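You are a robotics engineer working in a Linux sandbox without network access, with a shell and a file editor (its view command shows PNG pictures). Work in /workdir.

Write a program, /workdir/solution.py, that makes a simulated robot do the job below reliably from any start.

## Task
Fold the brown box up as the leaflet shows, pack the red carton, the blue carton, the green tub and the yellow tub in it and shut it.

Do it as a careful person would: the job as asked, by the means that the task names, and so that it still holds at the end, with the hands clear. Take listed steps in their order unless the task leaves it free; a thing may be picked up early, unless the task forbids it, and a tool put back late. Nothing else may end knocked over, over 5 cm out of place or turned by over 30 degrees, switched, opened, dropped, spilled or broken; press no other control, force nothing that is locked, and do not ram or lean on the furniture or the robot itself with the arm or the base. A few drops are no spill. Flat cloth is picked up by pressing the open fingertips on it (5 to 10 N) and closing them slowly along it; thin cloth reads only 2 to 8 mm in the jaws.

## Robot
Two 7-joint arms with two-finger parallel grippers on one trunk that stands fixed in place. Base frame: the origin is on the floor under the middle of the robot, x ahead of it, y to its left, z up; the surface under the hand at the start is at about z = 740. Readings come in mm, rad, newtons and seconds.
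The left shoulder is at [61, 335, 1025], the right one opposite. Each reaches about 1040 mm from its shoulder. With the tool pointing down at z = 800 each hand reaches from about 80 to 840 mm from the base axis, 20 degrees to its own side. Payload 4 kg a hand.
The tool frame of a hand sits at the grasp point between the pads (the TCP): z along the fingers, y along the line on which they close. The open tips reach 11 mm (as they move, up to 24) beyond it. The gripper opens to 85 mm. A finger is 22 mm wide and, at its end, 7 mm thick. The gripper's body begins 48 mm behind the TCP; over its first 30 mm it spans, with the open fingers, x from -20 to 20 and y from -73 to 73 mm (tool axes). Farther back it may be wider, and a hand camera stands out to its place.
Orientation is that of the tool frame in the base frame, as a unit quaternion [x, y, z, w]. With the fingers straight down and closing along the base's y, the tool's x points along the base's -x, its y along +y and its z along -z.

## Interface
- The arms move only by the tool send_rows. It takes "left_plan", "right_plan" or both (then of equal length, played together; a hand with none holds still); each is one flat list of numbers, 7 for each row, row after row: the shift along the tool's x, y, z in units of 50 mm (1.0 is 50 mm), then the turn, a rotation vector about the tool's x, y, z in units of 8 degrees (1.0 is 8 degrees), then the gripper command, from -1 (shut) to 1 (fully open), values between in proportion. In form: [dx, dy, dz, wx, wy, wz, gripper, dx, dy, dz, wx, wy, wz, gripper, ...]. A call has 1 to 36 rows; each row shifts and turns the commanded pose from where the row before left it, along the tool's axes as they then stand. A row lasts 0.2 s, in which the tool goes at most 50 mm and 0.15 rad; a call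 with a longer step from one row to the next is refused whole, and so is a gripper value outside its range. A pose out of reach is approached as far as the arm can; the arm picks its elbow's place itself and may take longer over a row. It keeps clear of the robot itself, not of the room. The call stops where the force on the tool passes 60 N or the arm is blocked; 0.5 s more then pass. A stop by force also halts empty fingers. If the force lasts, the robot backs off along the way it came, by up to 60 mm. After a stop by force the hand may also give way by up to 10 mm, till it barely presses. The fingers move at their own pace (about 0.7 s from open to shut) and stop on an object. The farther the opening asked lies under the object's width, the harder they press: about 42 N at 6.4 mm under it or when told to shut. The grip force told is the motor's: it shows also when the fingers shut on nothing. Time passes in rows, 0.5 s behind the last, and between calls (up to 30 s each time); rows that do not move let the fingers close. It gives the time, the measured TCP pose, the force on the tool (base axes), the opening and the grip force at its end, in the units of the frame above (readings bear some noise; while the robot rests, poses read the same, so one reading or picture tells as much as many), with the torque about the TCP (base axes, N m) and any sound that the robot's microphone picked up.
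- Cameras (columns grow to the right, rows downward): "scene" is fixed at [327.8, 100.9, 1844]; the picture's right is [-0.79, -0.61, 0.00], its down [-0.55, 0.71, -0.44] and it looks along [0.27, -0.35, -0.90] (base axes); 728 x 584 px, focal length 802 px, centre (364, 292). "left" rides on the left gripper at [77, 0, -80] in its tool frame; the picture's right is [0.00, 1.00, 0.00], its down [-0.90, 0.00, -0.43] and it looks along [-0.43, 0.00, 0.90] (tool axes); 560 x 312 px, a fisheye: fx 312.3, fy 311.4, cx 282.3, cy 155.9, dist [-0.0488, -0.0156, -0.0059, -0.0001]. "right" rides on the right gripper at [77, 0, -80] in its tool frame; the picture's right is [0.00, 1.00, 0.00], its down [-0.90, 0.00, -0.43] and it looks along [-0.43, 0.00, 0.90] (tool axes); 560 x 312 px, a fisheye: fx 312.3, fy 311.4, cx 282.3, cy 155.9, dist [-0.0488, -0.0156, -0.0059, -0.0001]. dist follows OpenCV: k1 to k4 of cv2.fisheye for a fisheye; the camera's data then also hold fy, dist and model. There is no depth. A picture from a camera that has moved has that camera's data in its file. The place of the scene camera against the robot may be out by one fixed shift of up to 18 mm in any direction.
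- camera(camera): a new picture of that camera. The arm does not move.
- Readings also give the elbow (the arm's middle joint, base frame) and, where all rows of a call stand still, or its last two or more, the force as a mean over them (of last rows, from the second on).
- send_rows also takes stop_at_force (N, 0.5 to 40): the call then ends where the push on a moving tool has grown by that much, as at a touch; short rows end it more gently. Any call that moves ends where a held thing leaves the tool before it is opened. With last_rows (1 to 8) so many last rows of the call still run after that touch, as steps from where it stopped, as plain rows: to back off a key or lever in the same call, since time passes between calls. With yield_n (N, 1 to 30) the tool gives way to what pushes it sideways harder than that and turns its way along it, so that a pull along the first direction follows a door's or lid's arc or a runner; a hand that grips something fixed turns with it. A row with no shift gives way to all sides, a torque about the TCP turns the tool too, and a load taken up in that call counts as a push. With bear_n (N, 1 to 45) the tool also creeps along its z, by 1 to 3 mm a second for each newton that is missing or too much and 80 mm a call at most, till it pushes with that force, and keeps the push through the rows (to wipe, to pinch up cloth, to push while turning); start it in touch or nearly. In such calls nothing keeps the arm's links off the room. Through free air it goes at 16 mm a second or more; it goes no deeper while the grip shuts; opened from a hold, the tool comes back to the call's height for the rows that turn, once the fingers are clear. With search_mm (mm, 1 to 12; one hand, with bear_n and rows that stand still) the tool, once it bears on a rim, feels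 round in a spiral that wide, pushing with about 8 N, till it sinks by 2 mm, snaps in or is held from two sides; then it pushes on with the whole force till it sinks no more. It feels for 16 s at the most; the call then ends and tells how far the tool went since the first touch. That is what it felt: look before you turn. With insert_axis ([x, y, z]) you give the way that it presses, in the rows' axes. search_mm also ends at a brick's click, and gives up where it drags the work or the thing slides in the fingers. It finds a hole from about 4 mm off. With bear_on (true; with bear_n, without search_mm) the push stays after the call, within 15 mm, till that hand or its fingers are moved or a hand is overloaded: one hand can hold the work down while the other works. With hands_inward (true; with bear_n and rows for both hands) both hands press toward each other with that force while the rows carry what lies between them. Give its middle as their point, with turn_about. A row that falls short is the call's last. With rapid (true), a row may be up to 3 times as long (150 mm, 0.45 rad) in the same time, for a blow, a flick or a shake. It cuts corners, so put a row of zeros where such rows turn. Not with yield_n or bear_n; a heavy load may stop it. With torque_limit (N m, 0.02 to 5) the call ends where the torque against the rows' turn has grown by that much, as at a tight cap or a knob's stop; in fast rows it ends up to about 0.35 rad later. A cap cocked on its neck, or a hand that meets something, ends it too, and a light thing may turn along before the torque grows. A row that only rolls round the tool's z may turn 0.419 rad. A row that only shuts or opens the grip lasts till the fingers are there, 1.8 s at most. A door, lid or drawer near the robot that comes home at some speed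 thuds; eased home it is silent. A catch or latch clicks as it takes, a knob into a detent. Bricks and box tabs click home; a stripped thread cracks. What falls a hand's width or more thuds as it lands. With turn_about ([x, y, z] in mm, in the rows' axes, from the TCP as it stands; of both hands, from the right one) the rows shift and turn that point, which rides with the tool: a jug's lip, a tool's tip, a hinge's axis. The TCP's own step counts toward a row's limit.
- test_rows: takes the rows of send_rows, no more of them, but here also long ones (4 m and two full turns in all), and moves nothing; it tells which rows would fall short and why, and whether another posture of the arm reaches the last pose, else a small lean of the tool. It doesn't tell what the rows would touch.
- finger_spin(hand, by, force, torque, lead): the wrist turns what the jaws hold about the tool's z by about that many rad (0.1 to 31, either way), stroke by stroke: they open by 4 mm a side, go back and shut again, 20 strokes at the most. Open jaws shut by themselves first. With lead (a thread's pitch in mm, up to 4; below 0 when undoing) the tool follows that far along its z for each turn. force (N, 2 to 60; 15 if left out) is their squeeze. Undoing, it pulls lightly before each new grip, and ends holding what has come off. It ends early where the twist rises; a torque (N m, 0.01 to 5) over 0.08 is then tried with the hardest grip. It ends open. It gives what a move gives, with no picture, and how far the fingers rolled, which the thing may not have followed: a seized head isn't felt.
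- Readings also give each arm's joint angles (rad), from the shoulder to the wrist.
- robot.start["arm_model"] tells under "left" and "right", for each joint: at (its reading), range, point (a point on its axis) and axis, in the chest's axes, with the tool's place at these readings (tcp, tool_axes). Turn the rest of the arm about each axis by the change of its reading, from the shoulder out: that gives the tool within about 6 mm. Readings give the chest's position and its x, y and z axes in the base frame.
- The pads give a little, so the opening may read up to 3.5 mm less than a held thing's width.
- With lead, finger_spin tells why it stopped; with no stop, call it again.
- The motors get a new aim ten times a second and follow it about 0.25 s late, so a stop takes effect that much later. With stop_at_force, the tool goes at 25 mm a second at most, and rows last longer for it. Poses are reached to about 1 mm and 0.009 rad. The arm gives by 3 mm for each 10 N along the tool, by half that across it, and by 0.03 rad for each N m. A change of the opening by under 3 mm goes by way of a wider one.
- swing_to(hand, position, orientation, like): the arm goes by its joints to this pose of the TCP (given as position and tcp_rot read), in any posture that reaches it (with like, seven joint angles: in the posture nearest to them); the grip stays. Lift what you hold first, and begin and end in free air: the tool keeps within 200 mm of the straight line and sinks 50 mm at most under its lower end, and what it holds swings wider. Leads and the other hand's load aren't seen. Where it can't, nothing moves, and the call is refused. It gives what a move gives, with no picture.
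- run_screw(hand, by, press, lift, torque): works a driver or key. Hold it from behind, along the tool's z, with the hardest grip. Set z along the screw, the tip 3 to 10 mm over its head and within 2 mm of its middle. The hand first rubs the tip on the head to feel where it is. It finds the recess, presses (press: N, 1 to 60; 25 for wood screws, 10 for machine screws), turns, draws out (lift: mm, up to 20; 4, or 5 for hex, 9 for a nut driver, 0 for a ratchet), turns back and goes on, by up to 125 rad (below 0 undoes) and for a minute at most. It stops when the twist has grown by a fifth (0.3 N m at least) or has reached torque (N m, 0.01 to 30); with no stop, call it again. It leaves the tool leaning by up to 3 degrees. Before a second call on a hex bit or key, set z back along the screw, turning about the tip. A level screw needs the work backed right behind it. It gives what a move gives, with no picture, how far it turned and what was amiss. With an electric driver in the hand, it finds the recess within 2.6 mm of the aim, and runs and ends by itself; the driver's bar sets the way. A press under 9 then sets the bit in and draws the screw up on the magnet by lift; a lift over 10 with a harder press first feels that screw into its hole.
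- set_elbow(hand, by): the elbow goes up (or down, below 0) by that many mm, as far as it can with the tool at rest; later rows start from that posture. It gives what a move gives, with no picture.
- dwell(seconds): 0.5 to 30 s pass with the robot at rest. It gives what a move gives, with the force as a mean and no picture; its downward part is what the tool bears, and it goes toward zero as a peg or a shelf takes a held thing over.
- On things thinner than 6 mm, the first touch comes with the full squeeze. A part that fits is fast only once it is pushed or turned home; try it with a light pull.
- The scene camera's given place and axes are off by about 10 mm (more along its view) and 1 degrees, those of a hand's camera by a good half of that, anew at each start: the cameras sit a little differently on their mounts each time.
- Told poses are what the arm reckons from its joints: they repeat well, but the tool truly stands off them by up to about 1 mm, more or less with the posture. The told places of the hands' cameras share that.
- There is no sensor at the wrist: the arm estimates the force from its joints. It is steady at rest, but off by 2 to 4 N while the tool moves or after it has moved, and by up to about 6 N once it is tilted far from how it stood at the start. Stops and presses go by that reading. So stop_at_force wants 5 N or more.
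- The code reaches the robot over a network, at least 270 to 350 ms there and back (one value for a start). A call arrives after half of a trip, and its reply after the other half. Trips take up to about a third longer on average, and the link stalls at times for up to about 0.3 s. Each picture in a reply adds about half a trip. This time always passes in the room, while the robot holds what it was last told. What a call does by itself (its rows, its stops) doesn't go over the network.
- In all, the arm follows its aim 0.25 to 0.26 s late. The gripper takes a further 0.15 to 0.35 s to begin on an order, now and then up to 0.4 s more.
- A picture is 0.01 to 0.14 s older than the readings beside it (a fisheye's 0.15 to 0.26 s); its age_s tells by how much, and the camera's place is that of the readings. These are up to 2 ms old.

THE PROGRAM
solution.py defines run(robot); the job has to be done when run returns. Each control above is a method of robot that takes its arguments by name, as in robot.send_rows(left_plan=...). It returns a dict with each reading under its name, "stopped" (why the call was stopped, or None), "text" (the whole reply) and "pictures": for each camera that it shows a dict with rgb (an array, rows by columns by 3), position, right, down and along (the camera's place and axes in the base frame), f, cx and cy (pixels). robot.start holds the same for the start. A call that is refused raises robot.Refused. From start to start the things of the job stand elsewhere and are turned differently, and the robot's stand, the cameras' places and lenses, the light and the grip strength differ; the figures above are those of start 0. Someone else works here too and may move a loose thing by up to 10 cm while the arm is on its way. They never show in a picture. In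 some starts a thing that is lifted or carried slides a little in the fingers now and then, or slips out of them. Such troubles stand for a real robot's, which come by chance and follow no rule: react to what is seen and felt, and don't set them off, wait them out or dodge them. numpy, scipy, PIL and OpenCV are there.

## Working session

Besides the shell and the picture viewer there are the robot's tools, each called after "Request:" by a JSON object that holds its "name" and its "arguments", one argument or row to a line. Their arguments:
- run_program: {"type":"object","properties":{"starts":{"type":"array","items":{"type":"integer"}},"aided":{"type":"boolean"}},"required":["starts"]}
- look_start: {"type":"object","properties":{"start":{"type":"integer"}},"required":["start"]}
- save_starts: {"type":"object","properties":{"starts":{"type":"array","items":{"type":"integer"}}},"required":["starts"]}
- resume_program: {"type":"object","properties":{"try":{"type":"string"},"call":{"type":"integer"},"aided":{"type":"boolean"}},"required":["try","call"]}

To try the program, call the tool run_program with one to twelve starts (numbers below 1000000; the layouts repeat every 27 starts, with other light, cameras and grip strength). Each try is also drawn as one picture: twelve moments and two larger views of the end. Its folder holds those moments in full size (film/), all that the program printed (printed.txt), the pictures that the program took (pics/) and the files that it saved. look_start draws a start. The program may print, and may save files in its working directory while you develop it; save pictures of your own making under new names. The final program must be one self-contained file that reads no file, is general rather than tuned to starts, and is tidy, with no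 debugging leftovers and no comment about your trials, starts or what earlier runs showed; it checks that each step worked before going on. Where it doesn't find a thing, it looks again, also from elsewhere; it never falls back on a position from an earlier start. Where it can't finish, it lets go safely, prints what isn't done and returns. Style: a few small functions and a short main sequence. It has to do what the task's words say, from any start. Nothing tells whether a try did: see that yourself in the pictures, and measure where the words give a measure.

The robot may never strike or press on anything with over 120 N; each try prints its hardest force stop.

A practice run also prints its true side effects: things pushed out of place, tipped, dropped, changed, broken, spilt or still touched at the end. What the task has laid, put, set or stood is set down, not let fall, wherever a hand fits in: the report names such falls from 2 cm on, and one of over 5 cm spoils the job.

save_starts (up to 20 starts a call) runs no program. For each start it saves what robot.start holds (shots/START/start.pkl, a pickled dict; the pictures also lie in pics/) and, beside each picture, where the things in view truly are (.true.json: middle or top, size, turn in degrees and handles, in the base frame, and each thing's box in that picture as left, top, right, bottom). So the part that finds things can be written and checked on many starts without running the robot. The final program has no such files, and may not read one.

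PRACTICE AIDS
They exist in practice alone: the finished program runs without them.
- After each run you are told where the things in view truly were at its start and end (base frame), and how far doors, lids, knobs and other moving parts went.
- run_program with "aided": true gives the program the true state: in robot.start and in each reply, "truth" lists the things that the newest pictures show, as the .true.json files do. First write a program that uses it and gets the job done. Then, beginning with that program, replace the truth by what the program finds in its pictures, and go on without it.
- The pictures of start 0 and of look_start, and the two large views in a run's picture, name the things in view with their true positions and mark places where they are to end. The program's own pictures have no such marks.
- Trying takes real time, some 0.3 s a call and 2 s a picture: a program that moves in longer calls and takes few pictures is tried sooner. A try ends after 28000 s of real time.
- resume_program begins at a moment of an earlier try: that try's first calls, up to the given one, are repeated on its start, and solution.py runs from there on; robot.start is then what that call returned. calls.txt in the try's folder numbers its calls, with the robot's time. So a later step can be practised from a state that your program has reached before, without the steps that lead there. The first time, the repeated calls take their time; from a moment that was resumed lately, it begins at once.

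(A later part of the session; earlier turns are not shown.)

```bash
cd /workdir; cat src/p2.py
```

```text
# ---------------------------------------------------------------- the arms

Stop = namedtuple("Stop", "position rotation width step", defaults=(0, 46))
CAMERA = vec(77, 0, -80)


def fingertip(point, rotation, width=0, step=46):
    """The stop that puts the middle of the fingers' ends at a point."""
    beyond = np.interp(width, [20, 40, 60, 72, 85], [23.6, 21.9, 18.4, 15, 10.3])
    return Stop(point - beyond * rotation[:, 2], rotation, width, step)


def paced(stops, step):
    return [stop._replace(step=step) for stop in stops]


def shoulder(hand):
    return vec(60, -335 * SIDE[hand], 1025)


def radial(hand, point):
    return unit((point - shoulder(hand)) * (1, 1, 0))


def stretch(hand, stop):
    """How far the wrist is from the shoulder; the arm works well from 280 to 712."""
    return np.linalg.norm(stop.position - 310 * stop.rotation[:, 2] - shoulder(hand))


def twist(hand, stop):
    """How far the wrist is rolled from having the camera on its far side."""
    return wrap(bearing(stop.rotation[:, 0]) - bearing(radial(hand, stop.position)))


def leaned(hand, point, camera_side, down=-Z, toward=None, limit=706):
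    """A hand's rotation for work at a point, with the fingers leaning away no more than the reach demands."""
    toward = radial(hand, point) if toward is None else toward
    for angle in range(0, 50, 2):
        rotation = axes(down * cos(angle) + toward * sin(angle), camera_side)
        if all(stretch(hand, fingertip(point + up * Z, rotation)) < limit for up in (0, 70)):
            break
    return rotation


def viewpoint(hand, target, camera_side, distance):
    """The stop from which a hand's camera has the target in the part of its picture that the fingers leave free."""
    for angle in range(0, 60, 3):
        rotation = axes(-Z * cos(angle) + radial(hand, target) * sin(angle), camera_side)
        stop = Stop(target - rotation @ (distance * vec(-sin(14), 0, cos(14)) + CAMERA), rotation)
        if stretch(hand, stop) < 690:
            break
    return stop


class Arms:
    """Moves the hands through lists of stops and raises Snag where they do not get there."""

    def __init__(self, robot):
        self.robot, self.reading, self.clicks = robot, robot.start, 0
        self.aim = {hand: Stop(None, None, 85) for hand in SIDE}

    def call(self, control, **arguments):
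        try:
            self.reading = getattr(self.robot, control)(**arguments)
        except self.robot.Refused as refusal:
            raise Snag(f"{control} was refused: {refusal}")
        self.clicks += self.reading["text"].partition("heard:")[2].split("\n")[0].count("click")
        return self.reading

    def here(self, hand):
        return Stop(vec(*self.reading[f"{hand}_position"]),
                    Rotation.from_quat(self.reading[f"{hand}_tcp_rot"]).as_matrix(), self.aim[hand].width)

    def shifted(self, hand, shift, **changes):
        here = self.here(hand)
        return here._replace(position=here.position + shift, **changes)

    def force(self, hand):
        return vec(*self.reading[f"{hand}_force"])

    def opening(self, hand):
        return self.reading[f"{hand}_grip_width"]

    def rows(self, ways):
        rows = {hand: [] for hand in ways}
        for k in range(max(map(len, ways.values()))):
            legs = {}
            for hand, way in ways.items():
                start, end = self.aim[hand], way[min(k, len(way) - 1)]
                legs[hand] = (start, end, Rotation.from_matrix(start.rotation.T @ end.rotation).as_rotvec(True))
                self.aim[hand] = end
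            count = int(np.ceil(max(max(np.linalg.norm(end.position - start.position) / end.step,
                                        np.linalg.norm(spin) / 8, 0.5) for start, end, spin in legs.values()) - 1e-6))
            for hand, (start, end, spin) in legs.items():
                for i in range(count):
                    shift = (end.position - start.position) @ start.rotation @ turn(spin, i / count)
                    rows[hand].append([*shift / count / 50, *spin / count / 8, end.width / 42.5 - 1])
        return rows

    def move(self, ways, loaded=False, **options):
        """Plays the ways of one or both hands together. A loaded hand goes on from its aim, not from where it is.

        Tells whether a touch that was asked for ended the move.
        """
        if not loaded:
            self.aim.update({hand: self.here(hand) for hand in ways})
        rows = self.rows(ways)
        for i in range(0, max(map(len, rows.values())), 36):
            plans = {f"{hand}_plan": np.ravel(part[i:i + 36]).tolist() for hand, part in rows.items()}
            reading = self.call("send_rows", **plans, **options)
            stopped, short = reading["stopped"], "out of reach" in reading["text"]
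            if stopped or short:
                self.aim = {hand: self.here(hand) for hand in SIDE}
                if stopped and "as much as was asked" in stopped:
                    return True
                raise Snag(stopped or "a pose was out of reach")
        return False

    def travel(self, hand, stop):
        """Goes to a stop through free air, rolling the wrist the way round that it can go."""
        here = self.here(hand)
        start, end = twist(hand, here), twist(hand, stop)
        way = [stop, stop]
        if abs(end - start) > 120:
            middle = (here.position + stop.position) / 2
            side = level(bearing(radial(hand, middle)) + (start + end) / 2)
            way.insert(0, Stop(middle, axes(here.rotation[:, 2] + stop.rotation[:, 2], side), stop.width))
        self.move({hand: way})

    def swing(self, hand, stop):
        """Goes to a stop by the joints and ends with the elbow up and the wrist unwound."""
        s = SIDE[hand]
        like = np.radians([s * bearing(radial(hand, stop.position)), 25, 0, 88, 0, 66, s * twist(hand, stop)])
        self.call("swing_to", hand=hand, position=stop.position.tolist(), like=like.tolist(),
                  orientation=Rotation.from_matrix(stop.rotation).as_quat().tolist())

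    def bear(self, hand, force, shift=0 * Z):
        """Presses straight down, and goes on pressing after the call."""
        rotation = self.here(hand).rotation
        row = [*(shift @ rotation / 300).tolist(), 0, 0, 0, -1]
        reading = self.call("send_rows", **{f"{hand}_plan": row * 6}, bear_n=force, bear_on=True,
                            insert_axis=(-rotation[2]).tolist())
        return not reading["stopped"] and self.force(hand)[2] > 0.6 * force


# ---------------------------------------------------------------- looking and holding

class Job:
    """The robot and all that is known about the table."""

    def __init__(self, robot):
        self.arms = Arms(robot)
        self.cameras = {hand: Camera() for hand in SIDE}
        self.box = self.edge = self.holding = None
        self.relief = dict.fromkeys(SIDE, 0 * Z)
        self.items = {}

    def see(self, hand):
        return View(self.cameras[hand], self.arms.call("camera", camera=hand)["pictures"][hand])

    def look(self, hand, target, distance, camera_side=None):
        side = -SIDE[hand] * Y if camera_side is None else camera_side
        self.arms.travel(hand, viewpoint(hand, target, side, distance))
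        return self.see(hand)

    def sweep(self):
        """Pictures of the whole table, from right to left."""
        return [self.look("right", vec(580, y, TABLE), 470) for y in (-690, -460, -230, 0)]


def home(hand):
    return Stop(vec(480, -130 - 370 * SIDE[hand], 1020), axes(-Z, -SIDE[hand] * Y))


def measure(job, view, *bends, reach=14):
    """Brings the box's place and the named bends up to date from one view."""
    box = job.box
    for name in bends:
        box = box.but({name: scan_bend([view], box, name, -60 if "ear" in name else 0)})
    box, share = fit_box([view], box, bends, reaches=(reach, 8, 4, 3))
    if share < 0.5:
        raise Snag("the box is not where it was")
    job.box = box


def survey(job, *bends):
    """Looks at the whole box from above and finds it again, also if it was moved."""
    for distance in (400, 480, 340):
        view = job.look("right", job.box.at(0, 70, 0), distance)
        moved = job.box = chase([view], job.box)
        try:
            return measure(job, view, *bends)
        except Snag:
            job.box = moved
    raise Snag("the box was not found")


def calibrate(job, hand):
    """Learns how a hand's camera sits on its mount, from three sides of the flat blank."""
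    s, middle, camera = SIDE[hand], job.box.at(0, 70, 0), job.cameras[hand]
    views = [job.look(hand, middle, distance, side) for distance, side in ((390, -s * Y), (330, X), (270, s * Y))]
    mount = camera.mount
    job.box, share = fit_box(views, chase(views, job.box), cameras=[camera], reaches=(24, 14, 8, 4, 3))
    if share < 0.75:
        camera.mount = mount
        raise Snag(f"the {hand} camera's views of the blank disagree")


def rest(job, hand):
    """Takes a hand up and out to its own side of the box."""
    arms, box, s = job.arms, job.box, SIDE[hand]
    clear = TABLE + (230 if box["back"] > 15 else 120)
    point = box.at(s * 260, 40, clear - TABLE)
    if arms.here(hand).position[2] < clear - 20:
        arms.move({hand: [arms.shifted(hand, (clear - arms.here(hand).position[2]) * Z)]})
    if s * box.local(arms.here(hand).position)[0] < 220:
        arms.travel(hand, fingertip(point, leaned(hand, point, box.way(s, 0, 0))))


def lift_off(job, hand):
    """Ends a press without dragging the card."""
    first = job.arms.shifted(hand, 30 * Z - job.relief[hand], step=7)
    job.relief[hand] = 0 * Z
    job.arms.move({hand: [first, first._replace(position=first.position + 70 * Z, step=46)]})


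def let_go(job):
    if job.holding:
        hand, job.holding = job.holding[0], None
        lift_off(job, hand)
        rest(job, hand)


def hold(job, hand, u, v, force):
    """Holds the card down on the table with one hand's shut fingers, out of the other hand's way."""
    arms, box, s = job.arms, job.box, SIDE[hand]
    if job.holding == (hand, u, v) and arms.force(hand)[2] > 0.5 * force:
        return
    let_go(job)
    rest(job, OTHER[hand])
    rotation = leaned(hand, box.at(u, v, 0), box.way(s, 0, 0), box.way(-s * sin(20), 0, -cos(20)), limit=696)
    for push in (force, 0.8 * force, 0.65 * force):
        arms.travel(hand, fingertip(box.at(u, v, 95), rotation))
        arms.move({hand: [fingertip(box.at(u, v, 14), rotation)]})
        arms.move({hand: [arms.shifted(hand, -16 * Z, step=2.5)]}, stop_at_force=6)
        job.holding = (hand, u, v)
        if arms.bear(hand, push):
            job.relief[hand] = arms.force(hand) * (0.55, 0.55, 0)
            if arms.bear(hand, push, job.relief[hand]):
                return
        job.holding = None
        lift_off(job, hand)
    raise Snag("the card could not be held down")


def stand_back(job):
    """Frees both hands from whatever they are at and takes them home."""
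    arms, job.holding = job.arms, None
    for hand in sorted(SIDE, key=lambda h: -arms.here(h).position[2]):
        width = min(85, arms.opening(hand) + 14) if arms.opening(hand) > 1.5 else 0
        rise = max(0, TABLE + 190 - arms.here(hand).position[2])
        way = [arms.shifted(hand, 0 * Z, width=width), arms.shifted(hand, min(rise, 30) * Z, width=width, step=8),
               arms.shifted(hand, rise * Z, width=width, step=25)]
        job.relief[hand] = 0 * Z
        for action in (lambda: arms.move({hand: way}), lambda: arms.swing(hand, home(hand)),
                       lambda: arms.move({hand: [home(hand)]})):
            try:
                action()
            except Snag as snag:
                print(f"standing back with the {hand} hand: {snag}")


def attempt(job, step, *arguments, tries=4):
    """Runs a step, which checks its own result; after a snag it stands back, finds the box again and repeats."""
    for count in range(tries):
        try:
            if count:
                stand_back(job)
                if job.box:
                    survey(job)
            return step(job, *arguments)
        except Snag as snag:
            print(f"{step.__name__} {' '.join(arguments)}: {snag}")
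    raise Snag(f"{step.__name__} {' '.join(arguments)} failed {tries} times")
```

```bash
cd /workdir; cat src/p3.py
```

```text
# ---------------------------------------------------------------- making room

def take_stock(job):
    """Finds the blank, the table's edge and the things to pack."""
    job.box = None
    views = job.sweep()
    job.box = find_blank(views)
    calibrate(job, "right")
    job.edge = table_edge(views)
    note_items(job, views)


def note_items(job, views):
    for name in SLOTS:
        seen = [item for item in (spot_item(view, name, job.edge) for view in views) if item]
        if seen:
            job.items[name] = min(seen, key=lambda item: item.miss)


def workplace(job):
    """Where both arms reach every crease, with the box's floor on the table."""
    return job.box.but({"x": max(job.edge + 122, 455), "y": -150, "yaw": -89})


def next_place(box, goal):
    """Where one drag takes the blank; it makes its big turns further from the table's left end."""
    spin = wrap(goal["yaw"] - box["yaw"])
    middle = box.at(0, 70, 0)
    shift = goal.at(0, 70, 0) - (abs(spin) > 45) * 60 * Y - middle
    turned = box.but({"yaw": box["yaw"] + np.clip(spin, -42, 42)})
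    shift = shift * min(1, 170 / (np.linalg.norm(shift) + 1e-9)) + middle - turned.at(0, 70, 0)
    return turned.but({"x": box["x"] + shift[0], "y": box["y"] + shift[1]})


def swept(job):
    """Points that the blank's rims pass on their way to the workplace."""
    places, goal = [job.box], workplace(job)
    for _ in range(7):
        places.append(next_place(places[-1], goal))
    rims = [place.rims()[0] for place in places]
    return np.concatenate([a + (b - a) * k for a, b in zip(rims, rims[1:]) for k in (0.25, 0.5, 0.75, 1)])


def distance_to(points, centre):
    return np.linalg.norm((points - centre)[:, :2], axis=1).min()


def in_the_way(job, item):
    start = distance_to(job.box.rims()[0], item.centre)
    return (workplace(job).local(item.centre)[0] < 235
            or distance_to(swept(job), item.centre) < min(55, start - 4))


def free_spot(job, name):
    """A place on the right for an item, clear of the blank and of the others."""
    passed, goal = swept(job), workplace(job)
    others = np.array([item.centre for item in job.items.values() if item.name != name] + [0 * Z])
    spots = grid(max(job.edge + 90, 520), 720, -760, -400, step=20).reshape(-1, 3)
    return min(spots, key=lambda spot: np.linalg.norm(spot - goal.at(280, 0, 0))
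               + 20 * max(0, 115 - distance_to(others, spot)) + 20 * max(0, 80 - distance_to(passed, spot))
               + 20 * max(0, 280 - goal.local(spot)[0]))


def close_look(job, name):
    """Finds an item from right above it; where it is gone, searches the table for it."""
    for count in range(5):
        if name in job.items:
            guess = job.items[name]
            side = grip_on(job, guess)[0].rotation[:, 0] * (1, 1, 0)
            view = job.look("right", guess.centre + 33 * Z, 210 + 40 * count, unit(side))
            item = spot_item(view, name, job.edge, floor_under(job, guess.centre))
            if item and item.miss < 3 + count and np.linalg.norm(item.centre - guess.centre) < 30:
                job.items[name] = item
                return item
            if item:
                job.items[name] = item
                continue
        note_items(job, job.sweep())
    raise Snag(f"the {name} was not found")


def floor_under(job, point):
    u, v, _ = job.box.local(point)
    return TABLE + 3 * (abs(u) < 96 and abs(v) < 82)


def gap_to(item, points):
    """How far the nearest of some points is from an item, seen from above."""
    offsets = np.abs((points - item.centre) @ turn(Z, item.yaw))[:, :2]
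    if "tub" in item.name:
        return np.linalg.norm(offsets, axis=1).min() - 27
    return (offsets - (35, 25)).max(1).min()


def grip_on(job, item, lengthwise=True):
    """The best open-fingered stop on an item, and the item's width between the fingers."""
    choices = []
    if "tub" in item.name:
        grips = [(heading, 54) for heading in range(0, 360, 15)]
    else:
        grips = [(item.yaw + k * 90, 70 if k % 2 else 50) for k in range(4) if lengthwise or k % 2 == 0]
    for heading, size in grips:
        side, width = level(heading), min(size + 22, 85)
        rotation = leaned("right", item.centre + 10 * Z, side, toward=side)
        stop = Stop(item.centre + (32 - 8 * rotation[2, 0]) * Z, rotation, width)
        fingers = item.centre + np.array([x * side + y * rotation[:, 1] for x in (-13, 0, 13)
                                          for y in vec(-1, 1)[:, None].dot([[width / 2, width / 2 + 12]]).ravel()])
        gap = min([gap_to(other, fingers) for other in job.items.values() if other.name != item.name] + [12])
        cost = (abs(twist("right", stop) + 20) + 25 * (12 - gap) + 2 * (size - 50) + 150 * rotation[2, 0]
                + 20 * max(0, stretch("right", stop) - 706) + 20 * max(0, abs(twist("right", stop)) - 140))
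        choices.append((cost, stop, size))
    return min(choices, key=lambda choice: choice[0])[1:]


def pick_up(job, item, lengthwise=True):
    """Grips an item and gives the stop at which it did so."""
    arms = job.arms
    grip, size = grip_on(job, item, lengthwise)
    arms.travel("right", grip._replace(position=grip.position + 75 * Z))
    arms.move({"right": [grip._replace(position=grip.position + 24 * Z)]})
    if arms.move({"right": [grip._replace(step=5)]}, stop_at_force=12):
        raise Snag(f"a finger landed on something at the {item.name}")
    arms.move({"right": [grip._replace(width=30)] * 2})
    if not size - 6 < arms.opening("right") < size + 4:
        raise Snag(f"the {item.name} is not square in the fingers")
    return grip._replace(width=30)


def carry(job, item, grip, spot, camera_side, over=()):
    """Carries a gripped item low over the table, by way of the points in over, and sets it down on a spot."""
    arms = job.arms
    held = grip.position - item.centre
    rotation = turn(Z, bearing(camera_side) - bearing(grip.rotation[:, 0])) @ grip.rotation
    way = [grip._replace(position=grip.position + 41 * Z, step=14)]
    way += [Stop(point + held, rotation, 30, 36) for point in over or [spot + 41 * Z]]
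    width = arms.opening("right") + 12
    try:
        arms.move({"right": way})
        arms.move({"right": [Stop(spot + held - Z, rotation, 30, 5)]}, stop_at_force=9)
    finally:
        below = arms.here("right").position - held
        job.items[item.name] = item._replace(centre=vec(*below[:2], TABLE))
    if below[2] > spot[2] + 12:
        raise Snag(f"the {item.name} met something on its way down")
    arms.move({"right": [arms.shifted("right", 0 * Z, width=width)] * 2
                        + [arms.shifted("right", up * Z, width=width, step=step) for up, step in ((40, 15), (100, 46))]})


def put_aside(job, name):
    item = close_look(job, name)
    if in_the_way(job, item):
        spot = free_spot(job, name)
        carry(job, item, pick_up(job, item), spot, radial("right", spot))
        if in_the_way(job, close_look(job, name)):
            raise Snag(f"the {name} is still in the way")


def drag(job, target):
    """Slides the blank toward a place under one fingertip of each hand."""
    arms, box = job.arms, job.box
    spin = wrap(target["yaw"] - box["yaw"])
    start, end = box.at(0, 70, 0), target.at(0, 70, 0)
    ways = {}
    for hand, s in SIDE.items():
        points = [start + (end - start) * k + 95 * level(spin * (k - 0.5) - 90 * s) for k in np.linspace(0, 1.1, 6)]
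        farthest = max(points, key=lambda point: np.linalg.norm(point - shoulder(hand)))
        rotation = leaned(hand, farthest, radial(hand, farthest), -Z * cos(6) + radial(hand, farthest) * sin(6))
        points = [point + 11 * rotation[:, 0] for point in points]
        ways[hand] = ([fingertip(points[0] + w * Z, rotation, 0, step) for w, step in ((70, 46), (12, 30), (-5, 5))]
                      + [fingertip(point - 5 * Z, rotation, 0, 10) for point in points + points[-1:]]
                      + [fingertip(points[-1] + w * Z, rotation, 0, step) for w, step in ((8, 6), (80, 46))])
    for hand in ("right", "left"):
        arms.travel(hand, ways[hand][0])
    arms.move(ways)
    arms.travel("left", home("left"))


def place_blank(job):
    for _ in range(12):
        survey(job)
        box, goal = job.box, workplace(job)
        if abs(box["x"] - goal["x"]) < 9 and abs(box["y"] - goal["y"]) < 15 and abs(wrap(box["yaw"] - goal["yaw"])) < 4:
            return job.arms.travel("right", home("right"))
        drag(job, next_place(box, goal))
    raise Snag("the blank does not follow the fingers")


# ---------------------------------------------------------------- folding

def crease(job, hand, name, along, length, top, deep=0, wait=3):
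    """Bends a panel that lies on the table over to top degrees, so that it stays about half that far.

    The finger's side bites the panel's cut edge and lifts it, goes under the gap that stays and folds it over.
    """
    box, p = job.box, PANELS[name]
    hinge = box.at(*(p.hinge + along * np.abs(np.cross(p.outward, Z)))[:2], 0)
    out = box.way(*p.outward)
    rotation = leaned(hand, hinge + (length + 18) * out, out, toward=box.way(0, 1, 0), limit=710)

    def at(r, w, step=46):
        return fingertip(hinge + r * out + (w - 0.7 + 7 * abs(rotation[2, 1])) * Z + 11 * rotation[:, 0], rotation, 0, step)

    def arc(angle, step):
        r = length - 12
        return at(r * cos(angle) + 1.5 * sin(angle), 1.5 + r * sin(angle) - 1.5 * cos(angle), step)

    job.arms.travel(hand, at(length + 6, 70))
    job.arms.move({hand: [at(length + 6, 7, 25)]})
    way = [at(length + 6, 0, 2.5)] * 2
    if box[name] < 15:
        way += [at(length - 13, 0, 3)] * 3 + [at((length - 13) * cos(a), length * sin(a), 2.5) for a in (8, 16, 24, 32)]
        way += [at(length + 3, length * sin(32), 8), at(length + 6, 2, 10)]
    way += [at((length - 8) * cos(a), length * sin(a) - 9, 5) for a in (20, 35, 50, 65, 80)]
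    way += [arc(a, 6) for a in [*range(95, top, 15), top]]
    way += [way[-1]._replace(position=way[-1].position - deep * Z, step=4)] * wait
    way += [arc(a, 14) for a in range(top - 20, 89, -20)] + [at(25, length - 12, 14), at(30, 75, 14)]
    job.arms.move({hand: way})


def fold_side(job, hand):
    s, name = SIDE[hand], f"{hand} side"
    parts = (name, f"{hand} front ear", f"{hand} back ear")
    hold(job, OTHER[hand], -s * 45, 0, 42)
    measure(job, job.look(hand, job.box.at(s * 105, 20, 0), 270), *parts)
    for _ in range(3):
        crease(job, hand, name, 0, 45, 170, 12, 26)
        job.box = job.box.but(dict(zip(parts, (94, -44, -44))))
        measure(job, job.look(hand, job.box.at(s * 105, 20, 0), 270), *parts)
        if job.box[name] > 88:
            return
    raise Snag(f"the {name} stands at {job.box[name]:.0f} degrees")


def sweep_ear(job, hand, end):
    """Swings an ear in with the outer finger and pinches it against its side; end is 1 at the back, -1 in front."""
    box, s = job.box, SIDE[hand]
    rotation = axes(-Z, box.way(0, 1, 0))

    def at(u, v, w, step=46, width=60):
        return Stop(box.at(s * u, end * v, w + 18.4), rotation, width, step)

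    def arc(angle, w, step):
        off = 1.5 + 6.5 * abs(cos(angle)) + 11 * abs(sin(angle))
        return at(133 - 37 * sin(angle) + off * cos(angle), 78 + 37 * cos(angle) + off * sin(angle), w, step)

    job.arms.travel(hand, arc(-65, 70, 46))
    job.arms.move({hand: [arc(-65, 12, 20)] + [arc(a, 12, 12) for a in (-40, -15, 10, 35, 60, 85)]
                         + [at(89, 55, 15, 9)] * 2 + [at(89, 55, 15, 9, 21 if end > 0 else 24)] * 2})
    job.arms.call("dwell", seconds=0.5)
    job.arms.move({hand: [at(89, 55, 15)] * 2 + [at(89, 80, 15, 10), at(89, 102, 15, 12), at(89, 102, 70)]})


def fold_ears(job, hand):
    s = SIDE[hand]
    hold(job, OTHER[hand], *((-45, 0) if s > 0 else (25, 45)), 42)
    ears = {f"{hand} back ear": 1, f"{hand} front ear": -1}
    for count in range(4):
        view = job.look(hand, job.box.at(s * 80, 0, 30), 260)
        if count:
            job.box = job.box.but({name: ear_bend(view, job.box, name)[0] for name in ears})
        measure(job, view)
        loose = [name for name in ears if job.box[name] < 68]
        if not loose:
            job.box = job.box.but({f"{hand} side": 90.5})
            return
        for name in loose:
            sweep_ear(job, hand, ears[name])
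    raise Snag("an ear does not stay in")


def raise_front(job):
    """Lifts the front wall by the left edge of its inner part, far enough for a finger to get under it."""
    hold(job, "right", 25, 45, 42)
    for count in range(4):
        measure(job, job.look("left", job.box.at(-50, -70, 10), 300), "front")
        box = job.box
        if box["front"] > 30:
            return
        rotation = axes(-Z, box.way(-1, 0, 0))

        def at(u, angle, step, up=0):
            return fingertip(box.at(-u - 11, -81.5 - 84 * cos(angle), up - 1 + 84 * sin(angle)), rotation, 0, step)

        job.arms.travel("left", at(98, 0, 46, 90))
        job.arms.move({"left": [at(98, 0, 40, 9), at(98, 0, 4)] + [at(82, 0, 4)] * 3
                               + [at(82, a, 6) for a in (8, 16, 24, 35, 45, 60, 75)] + [at(82, 90, 6)] * 12
                               + [at(82, 60, 10), at(105, 60, 10), at(115, 60, 46, 50)]})
        job.box = box.but({"front": 43})
    raise Snag("the front wall does not stay up")


def roll_inner_wall(job):
    """Pushes the front wall up with the left finger, rolls its inner part over the ears and ends on the floor."""
    box = job.box

    def at(v, w, lean, step=8):
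        rotation = axes(box.way(sin(10), cos(10) * sin(lean), -cos(10) * cos(lean)), box.way(-1, 0, 0))
        return fingertip(box.at(-45, v, w) + 7 * rotation[:, 2], rotation, 0, step)

    def arc(centre, r, angle, lean):
        return at(centre[0] + r * sin(angle) - 8.5 * cos(angle), centre[1] + r * cos(angle) + 8.5 * sin(angle), lean)

    foot, top, inner = (-81.5, 1.5), (-81.5, 46.5), (-74.5, 46.5)
    first = arc(foot, 92, -62, 25)
    job.arms.travel("left", first._replace(position=first.position + box.way(0, -20, 75), step=46))
    job.arms.move({"left": [first._replace(position=first.position + box.way(0, -15, 0), step=30)]
                           + [arc(foot, *p, 25) for p in ((87, -50), (84, -35), (81, -20), (80, 0))]
                           + [arc(top, *p) for p in ((35, 20, 25), (36, 40, 20), (38, 60, 15), (40, 80, 10))]
                           + [arc(inner, *p) for p in ((34, 100, 0), (35, 120, -5), (36, 140, -15))]
                           + [at(-51, 17, -20, 5)] * 3 + [at(-53, 9, -20, 5)] * 3})
    job.arms.bear("left", 30)


def pinch_wall(job):
    """Squeezes the inner wall against the front wall with the right hand."""
    box = job.box
    rotation = axes(box.way(-sin(8), 0, -cos(8)), box.way(1, 0, 0))

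    def at(v, w, width, step):
        return Stop(box.at(40, v, w) - 24 * rotation[:, 2], rotation, width, step)

    job.arms.travel("right", at(-76, 90, 66, 46))
    job.arms.move({"right": [at(-76, 30, 66, 20), at(-76, 7, 66, 8)]
                            + [at(-76, 7, width, 8) for width in (40, 28, 16, 0) for _ in range(3)]
                            + [at(-77, 3, 0, 2)] * 3})
    job.arms.move({"right": [at(-78, 7, 40, 8)] * 4 + [at(-78, 90, 40, 20)]}, loaded=True)


def press_down(job, hand, u, v, w):
    """Pushes on something about as high as the box with the shut fingers, which aim for height w."""
    box = job.box
    rotation = axes(-Z, box.way(SIDE[hand], 0, 0))
    way = [fingertip(box.at(u, v, height), rotation, 0, step)
           for height, step in [(100, 46), (62, 20)] + [(w, 3)] * 4 + [(56, 6), (100, 46)]]
    job.arms.travel(hand, way[0])
    job.arms.move({hand: way})


def lock_front(job):
    """Rolls the front wall over the ears and presses its two tabs into their slots."""
    arms = job.arms
    hold(job, "right", 25, 45, 42)
    measure(job, job.look("left", job.box.at(-50, -70, 10), 300), "front")
    if job.box["front"] < 80:
        arms.clicks = 0
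        roll_inner_wall(job)
        job.holding = None
        lift_off(job, "right")
        pinch_wall(job)
        rest(job, "right")
        lift_off(job, "left")
        job.box = job.box.but({"front": 90, "top": 90, "inner": 90})
    let_go(job)
    for u in (-20, 50, -53):
        measure(job, job.look("left", job.box.at(-40, -20, 10), 300), "front")
        if job.box["front"] < 80:
            raise Snag("the front wall sprang open")
        press_down(job, "left", u, -78, 30)
        if arms.clicks >= 2:
            return
    raise Snag("the tabs were not heard to click home")


def fold_wing(job, hand):
    s, name = SIDE[hand], f"{hand} wing"
    hold(job, OTHER[hand], -s * 35, 205, 32)
    for _ in range(4):
        measure(job, job.look(hand, job.box.at(s * 100, 190, 0), 250), name)
        if job.box[name] > 90:
            return
        crease(job, hand, name, 215, 36.5, 175, 6, 24)
        job.box = job.box.but({name: 100})
    raise Snag(f"the {name} does not stay up")


def fold_flap(job):
    """The flap is bent only part of the way, so that its spring holds the lid shut later."""
    hold(job, "left", -35, 205, 32)
    for _ in range(4):
        measure(job, job.look("right", job.box.at(70, 250, 0), 240), "flap")
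        if job.box["flap"] > 32:
            return
        crease(job, "right", "flap", 20, 37.5, 100, 0, 8)
        job.box = job.box.but({"flap": 47})
    raise Snag("the flap does not stay up")


def raise_back(job):
    """Takes the lid by its flap and stands the back wall up; it springs back part of the way."""
    hold(job, "left", -25, -25, 30)
    measure(job, job.look("right", job.box.at(50, 170, 20), 340), "back")
    box = job.box

    def at(angle, width, step, out=0, far=0):
        way = 100 + 0.42 * angle * min(1, angle / 80)
        flap = vec(0, cos(way), sin(way))
        fold = vec(30, 81.5 + far, 1.5) + (198 - min(angle, 2)) * vec(0, cos(angle), sin(angle))
        rotation = axes(box.way(*(-flap * cos(15) - X * sin(15))), box.way(1, 0, 0))
        return Stop(box.at(*(fold + (32 + out) * flap)), rotation, width, step)

    if box["back"] < 20:
        job.arms.travel("right", at(0, 68, 46, 70, 13))
        job.arms.move({"right": [at(0, 68, 14, 0, 13), at(0, 68, 6)] + [at(0, 0, 6)] * 2})
        if not 0.5 < job.arms.opening("right") < 7:
            raise Snag("the flap is not in the fingers")
        job.arms.move({"right": [at(a, 0, 20) for a in [10, 20, 30, 45, 60, 75, 85] + [93] * 20 + [80, 65, 52, 44]]
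                                + [at(44, 60, 20)] * 2 + [at(44, 60, 20, 70)]})
        job.box = box.but({"back": 35, "lid": 5, "flap": 55})
    let_go(job)
    survey(job, "back", "lid")
    if job.box["back"] + job.box["lid"] < 25:
        raise Snag("the lid does not stay up")


# ---------------------------------------------------------------- packing

def is_packed(job, view, name):
    item = spot_item(view, name, job.edge, TABLE + 3)
    if not item:
        return False
    job.items[name] = item
    reach = np.abs(job.box.local(item_points(name, item.centre, item.yaw)) - vec(0, 4, 0)).max(0)
    return item.miss < 5 and reach[0] < 86 and reach[1] < 72


def look_into_box(job):
    view = job.look("right", job.box.at(0, 0, 30), 330)
    measure(job, view)
    return view


def pack(job, name):
    if is_packed(job, look_into_box(job), name):
        return
    item = close_look(job, name)
    box, (u, v) = job.box, SLOTS[name]
    over = [box.at(165, v, 41), box.at(150, v, 54), box.at(u, v, 54)]
    carry(job, item, pick_up(job, item, False), box.at(u, v, 3), box.way(*(X if "carton" in name else Y)),
          over[2 * (box.local(item.centre)[0] < 100):])
    if not is_packed(job, look_into_box(job), name):
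        raise Snag(f"the {name} does not lie in its place")


# ---------------------------------------------------------------- shutting

def lid_point(slope, r):
    """The v and w of the lid's outer face, r from its hinge, when it has swung up and over by slope degrees."""
    back = np.interp(slope, [0, 40, 77, 108], [0, 35, 67, 90])
    return vec(81.5 + 45 * cos(back) + r * cos(slope) + 1.5 * sin(slope),
               1.5 + 45 * sin(back) + r * sin(slope) - 1.5 * cos(slope))


def jaws(box, v, w, tilt, step, width=64):
    """The open right hand across the lid's front fold; v and w are those of its rear fingertip."""
    rotation = axes(box.way(-sin(14), cos(14) * sin(tilt), -cos(14) * cos(tilt)), box.way(1, 0, 0))
    return fingertip(box.at(14, v, w + 2.5) - 32 * rotation[:, 1] * np.sign(rotation[:, 1] @ box.way(0, 1, 0)),
                     rotation, width, step)


def backstop(box, end, u, v, w, step=46):
    """The shut left hand with its flat side toward the box; end is -1 in front of the box and 1 behind it."""
    lean = 22 if end < 0 else 0
    rotation = axes(box.way(sin(28), cos(28) * sin(lean), -cos(28) * cos(lean)), box.way(0, end, 0))
    return fingertip(box.at(u, v, w) + 11 * rotation[:, 0], rotation, 0, step)


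def lower_lid(job):
    """Draws the lid over with the right hand's rear finger while the left keeps the box from sliding forward."""
    arms, box = job.arms, job.box
    arms.swing("left", backstop(box, -1, -150, -110, 170))
    arms.move({"left": [backstop(box, -1, -30, -115, 70), backstop(box, -1, -18, -97, 24, 25),
                        backstop(box, -1, -18, -84, 24, 4)]})
    slope = box["back"] + box["lid"]
    rotation, shift = box.frames()["lid"]
    _, v, w = box.local(rotation @ vec(0, 279.5, 0) + shift)
    arms.travel("right", jaws(box, v + 16, w + 60, 8, 46))
    way = [jaws(box, v + 16, w - 16, 8, 15)]
    for angle in np.linspace(slope + 6, 162, 14):
        v, w = lid_point(angle, 153) - (0, 18) if angle < 90 else lid_point(angle, np.interp(angle, [90, 162], [135, 131]))
        way.append(jaws(box, v, w, np.interp(angle, [70, 130], [8, 0]), 12))
    arms.move({"right": way})


def tuck_flap(job):
    """With the left hand behind the box, the right hand's front finger folds the flap in as the lid goes down."""
    arms, box = job.arms, job.box
    arms.move({"left": [backstop(box, -1, -18, -100, 24, 6), backstop(box, -1, -90, -125, 40, 30),
                        backstop(box, -1, -230, -110, 130)]})
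    arms.travel("left", backstop(box, 1, -230, 100, 130))
    arms.move({"left": [backstop(box, 1, -40, 125, 70), backstop(box, 1, 12, 102, 28, 25), backstop(box, 1, 12, 84, 28, 4)]})
    ways = {"left": [], "right": []}
    for slope, ahead, tilt, squeeze in ((162, 28, 0, 0), (161, 18, 2, 3), (160, 8, 5, 7), (160, 0, 8, 10), (160, 0, 8, 10),
                                        (164, 0, 8, 10), (168, 0, 7, 9), (172, 0, 4, 4), (177, 5, 0, 0)):
        v = lid_point(slope, 153)[0] - 1.5 - ahead + 64
        w = lid_point(slope, (81.5 - v) / -cos(slope))[1]
        ways["right"].append(jaws(box, v + squeeze, w, tilt, 3))
        ways["left"].append(backstop(box, 1, 12, 83 - squeeze, 28, 3))
    arms.move(ways, loaded=True)
    arms.move({"right": [jaws(box, v - 3, w, 0, 3, 72)] * 2 + [jaws(box, v - 3, w + 15, 0, 5, 72), jaws(box, v, 130, 0, 30, 72)],
               "left": [backstop(box, 1, 12, 90, 28, 4)] * 2 + [backstop(box, 1, 12, 102, 35, 8), backstop(box, 1, -60, 120, 130)]},
              loaded=True)


def shut(job):
    survey(job, "back", "lid")
    if job.box["back"] + job.box["lid"] < 160:
        lower_lid(job)
        tuck_flap(job)
        job.box = job.box.but({"back": 88, "lid": 88, "flap": 88})
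    rest(job, "left")
    measure(job, job.look("right", job.box.at(0, 0, 45), 300), "lid", reach=24)
    if job.box["lid"] < 76:
        raise Snag("the lid sprang open")
    press_down(job, "right", 0, -50, 44)


# ---------------------------------------------------------------- the job

def fold_pack_and_shut(job):
    stand_back(job)
    attempt(job, take_stock)
    for name in SLOTS:
        if name not in job.items or in_the_way(job, job.items[name]):
            attempt(job, put_aside, name)
    attempt(job, place_blank)
    attempt(job, calibrate, "left")
    for step, *arguments in ((fold_side, "left"), (fold_side, "right"), (fold_ears, "right"), (fold_ears, "left"),
                             (raise_front,), (lock_front,), (fold_wing, "right"), (fold_flap,), (fold_wing, "left"),
                             (raise_back,), *((pack, name) for name in SLOTS), (shut,)):
        attempt(job, step, *arguments)


def run(robot):
    job = Job(robot)
    try:
        fold_pack_and_shut(job)
        print("The box is folded, packed and shut.")
    except Snag as snag:
        print(f"Not finished: {snag}; the steps after it are not done.")
    stand_back(job)
```

```bash
cd /workdir; cat dev/t4.py; echo ------; cat dev/geo.py; echo ------; cat dev/kin.py; echo -----; cat dev/sheet.py; ls runs | tail -60
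```

```text
import sys,pickle,time,json; sys.path.insert(0,'/workdir/src')
from p1 import *
from geo import loadpic
np.set_printoptions(precision=2,suppress=True)
def pic(r,n):
    c=loadpic(f'/workdir/runs/{r}_start0/pics/{n}.png'); return {k:(np.array(v) if isinstance(v,list) else v) for k,v in c.items()}
def draw(v,b,extra=None):
    im=np.clip(v.picture['rgb'][:,:,::-1]*1.3,0,255).astype(np.uint8); im=cv2.resize(im,None,fx=1.5,fy=1.5,interpolation=cv2.INTER_CUBIC)
    _,f=silhouette(v,b)
    for poly in np.split(f.mean(0),RIM_SPLITS): cv2.polylines(im,[((poly+.5)*1.5*8-4).astype(np.int32)],True,(255,255,0),1,cv2.LINE_AA,3)
    for p in outline_edges(v,b,4)[2]: cv2.circle(im,tuple(((p+.5)*1.5).astype(int)),1,(0,0,255),-1)
    return im
if __name__=='__main__':
  cams={'left':Camera(),'right':Camera()}
  L={'left side':95,'left front ear':-44,'left back ear':-44}; R={k.replace('left','right'):v for k,v in L.items()}
  R2={'right side':90,'right front ear':84,'right back ear':84}; L2={'left side':91,'left front ear':87,'left back ear':87}
  cases=[('042_left',Box(521,-191,-85)),('054_left',Box(521,-191,-85,**L)),('063_right',Box(523,-192,-85,**L)),('074_right',Box(523,-192,-85,**L,**R)),('084_right',Box(523,-192,-85,**L,**R2)),('102_left',Box(521,-196,-85,**L2,**R2)),('109_left',Box(521,-198,-84,**L2,**R2,front=43)),('097_left',Box(520,-197,-85,**{**L2,'left front ear':-44},**R2))]
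  ims=[]
  for n,b in cases:
    c=cams[n.split('_')[1]]; v=View(c,pic('029',n))
    if n in('042_left','063_right'):
        b2,q=fit_box([v],b,cameras=[c]); print('mount',c.mount)
    else: b2,q=fit_box([v],b,[k for k in b.state if 'side' in k and b[k] and k[0]==n[4]])
    print(n,round(q,2),{k:round(x,1) for k,x in b2.state.items() if abs(x-b[k])>0.01},[ (k,)+tuple(np.round(ear_bend(v,b2,k),2)) for k in PANELS if 'ear' in k and k[0]==n[4]],c.tint); ims.append(draw(v,b2))
  cv2.imwrite('/workdir/v/a.png',np.vstack([np.hstack(ims[i:i+2]) for i in range(0,8,2)]))
------
import json,pickle,numpy as np,cv2,glob
def truth(s):
    T={}
    for c in ['scene','left','right']:
        for t in json.load(open(f'/workdir/shots/{s}/pics/000_{c}.true.json'))['things']: T[t['name']]=t
    return T
def project(cam,P):
    d=np.asarray(P,float)-np.asarray(cam['position'])
    x,y,z=d@np.asarray(cam['right']),d@np.asarray(cam['down']),d@np.asarray(cam['along'])
    if cam.get('model')=='fisheye':
        r=np.hypot(x,y)+1e-9; th=np.arctan2(r,z); k=cam['dist']
        td=th*(1+k[0]*th**2+k[1]*th**4+k[2]*th**6+k[3]*th**8)
        return np.stack([cam['cx']+cam['f']*td*x/r,cam['cy']+cam['fy']*td*y/r],-1)
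    return np.stack([cam['cx']+cam['f']*x/z,cam['cy']+cam['f']*y/z],-1)
def loadpic(path):
    cam=json.load(open(path.replace('.png','.json'))); cam['rgb']=cv2.imread(path)[:,:,::-1].copy(); return cam
------
import numpy as np, pickle
from scipy.spatial.transform import Rotation as Rot
from scipy.optimize import least_squares
_s=pickle.load(open('/workdir/shots/0/start.pkl','rb')); AM=_s['arm_model']; CH=np.array([0,0,1024.7])
def fk(h,q):
    m=AM[h]; R=np.eye(3); t=np.zeros(3); pts=[]
    for i in range(7):
        a=np.array(m['axis'][i]); p=np.array(m['point'][i]); pts.append(R@p+t+CH)
        Ri=Rot.from_rotvec(a/np.linalg.norm(a)*(q[i]-m['at'][i])).as_matrix()
        t=t+R@(p-Ri@p); R=R@Ri
    return R@np.array(m['tcp'])+t+CH, R@np.array(m['tool_axes']).T, np.array(pts)
def ik(h,p,R,q0,q3=None):
    lim=np.array(AM[h]['range'])
    def f(q):
        a,B,_=fk(h,q); return np.r_[a-p,300*Rot.from_matrix(B.T@R).as_rotvec(),(0.5*(q-q0) if q3 is None else 20*(q[2]-q3))]
    r=least_squares(f,np.clip(q0,lim[:,0]+1e-3,lim[:,1]-1e-3),bounds=lim.T); return r.x,np.linalg.norm(r.fun[:6])
-----
import sys,cv2,glob,numpy as np
run=glob.glob(f'/workdir/runs/{sys.argv[1]}*')[0]; fs=sorted(glob.glob(run+'/pics/*.png'))
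sel=[fs[int(a)] if a.lstrip("-").isdigit() and int(a)<100 else glob.glob(f'{run}/pics/{a}*.png')[0] for a in sys.argv[2:]]
ims=[]
for f in sel:
    im=cv2.imread(f); g=min(2.5,110/max(im.mean(),1)); im=np.clip(im*max(g,1),0,255).astype(np.uint8)
    if im.shape[0]>400: im=cv2.resize(im,(560,449),interpolation=cv2.INTER_AREA)
    cv2.putText(im,f.split('/')[-1][:-4],(5,18),0,0.6,(0,255,255),1); ims.append(im)
n=3 if len(ims)>4 else 2
rows=[]
for i in range(0,len(ims),n):
    r=ims[i:i+n]; H=max(x.shape[0] for x in r)
    r=[np.pad(x,((0,H-x.shape[0]),(0,0),(0,0))) for x in r]; r+=[np.zeros_like(r[0])]*(n-len(r)); rows.append(np.hstack(r))
cv2.imwrite('/workdir/v/a.png',np.vstack(rows))
003_start0
004_start0
005_start0
006_start0
007_start0
008_start0
009_start0
010_start0
011_start0
012_start0
013_start0
014_start0
015_start0
016_start0
017_start0
018_start0
019_start0
020_start0
021_start0
022_start0
023_start0
024_start0
025_start0
026_start0
027_start0
028_start0
029_start0
030_start0
031_start0
032_start0
033_start0
034_start0
035_start0
036_start0
037_start0
038_start0
039_start0
040_start0
041_start0
042_start0
043_start0
044_start0
045_start0
046_start0
047_start0
048_start0
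049_start0
050_start0
051_start0
052_start0
```

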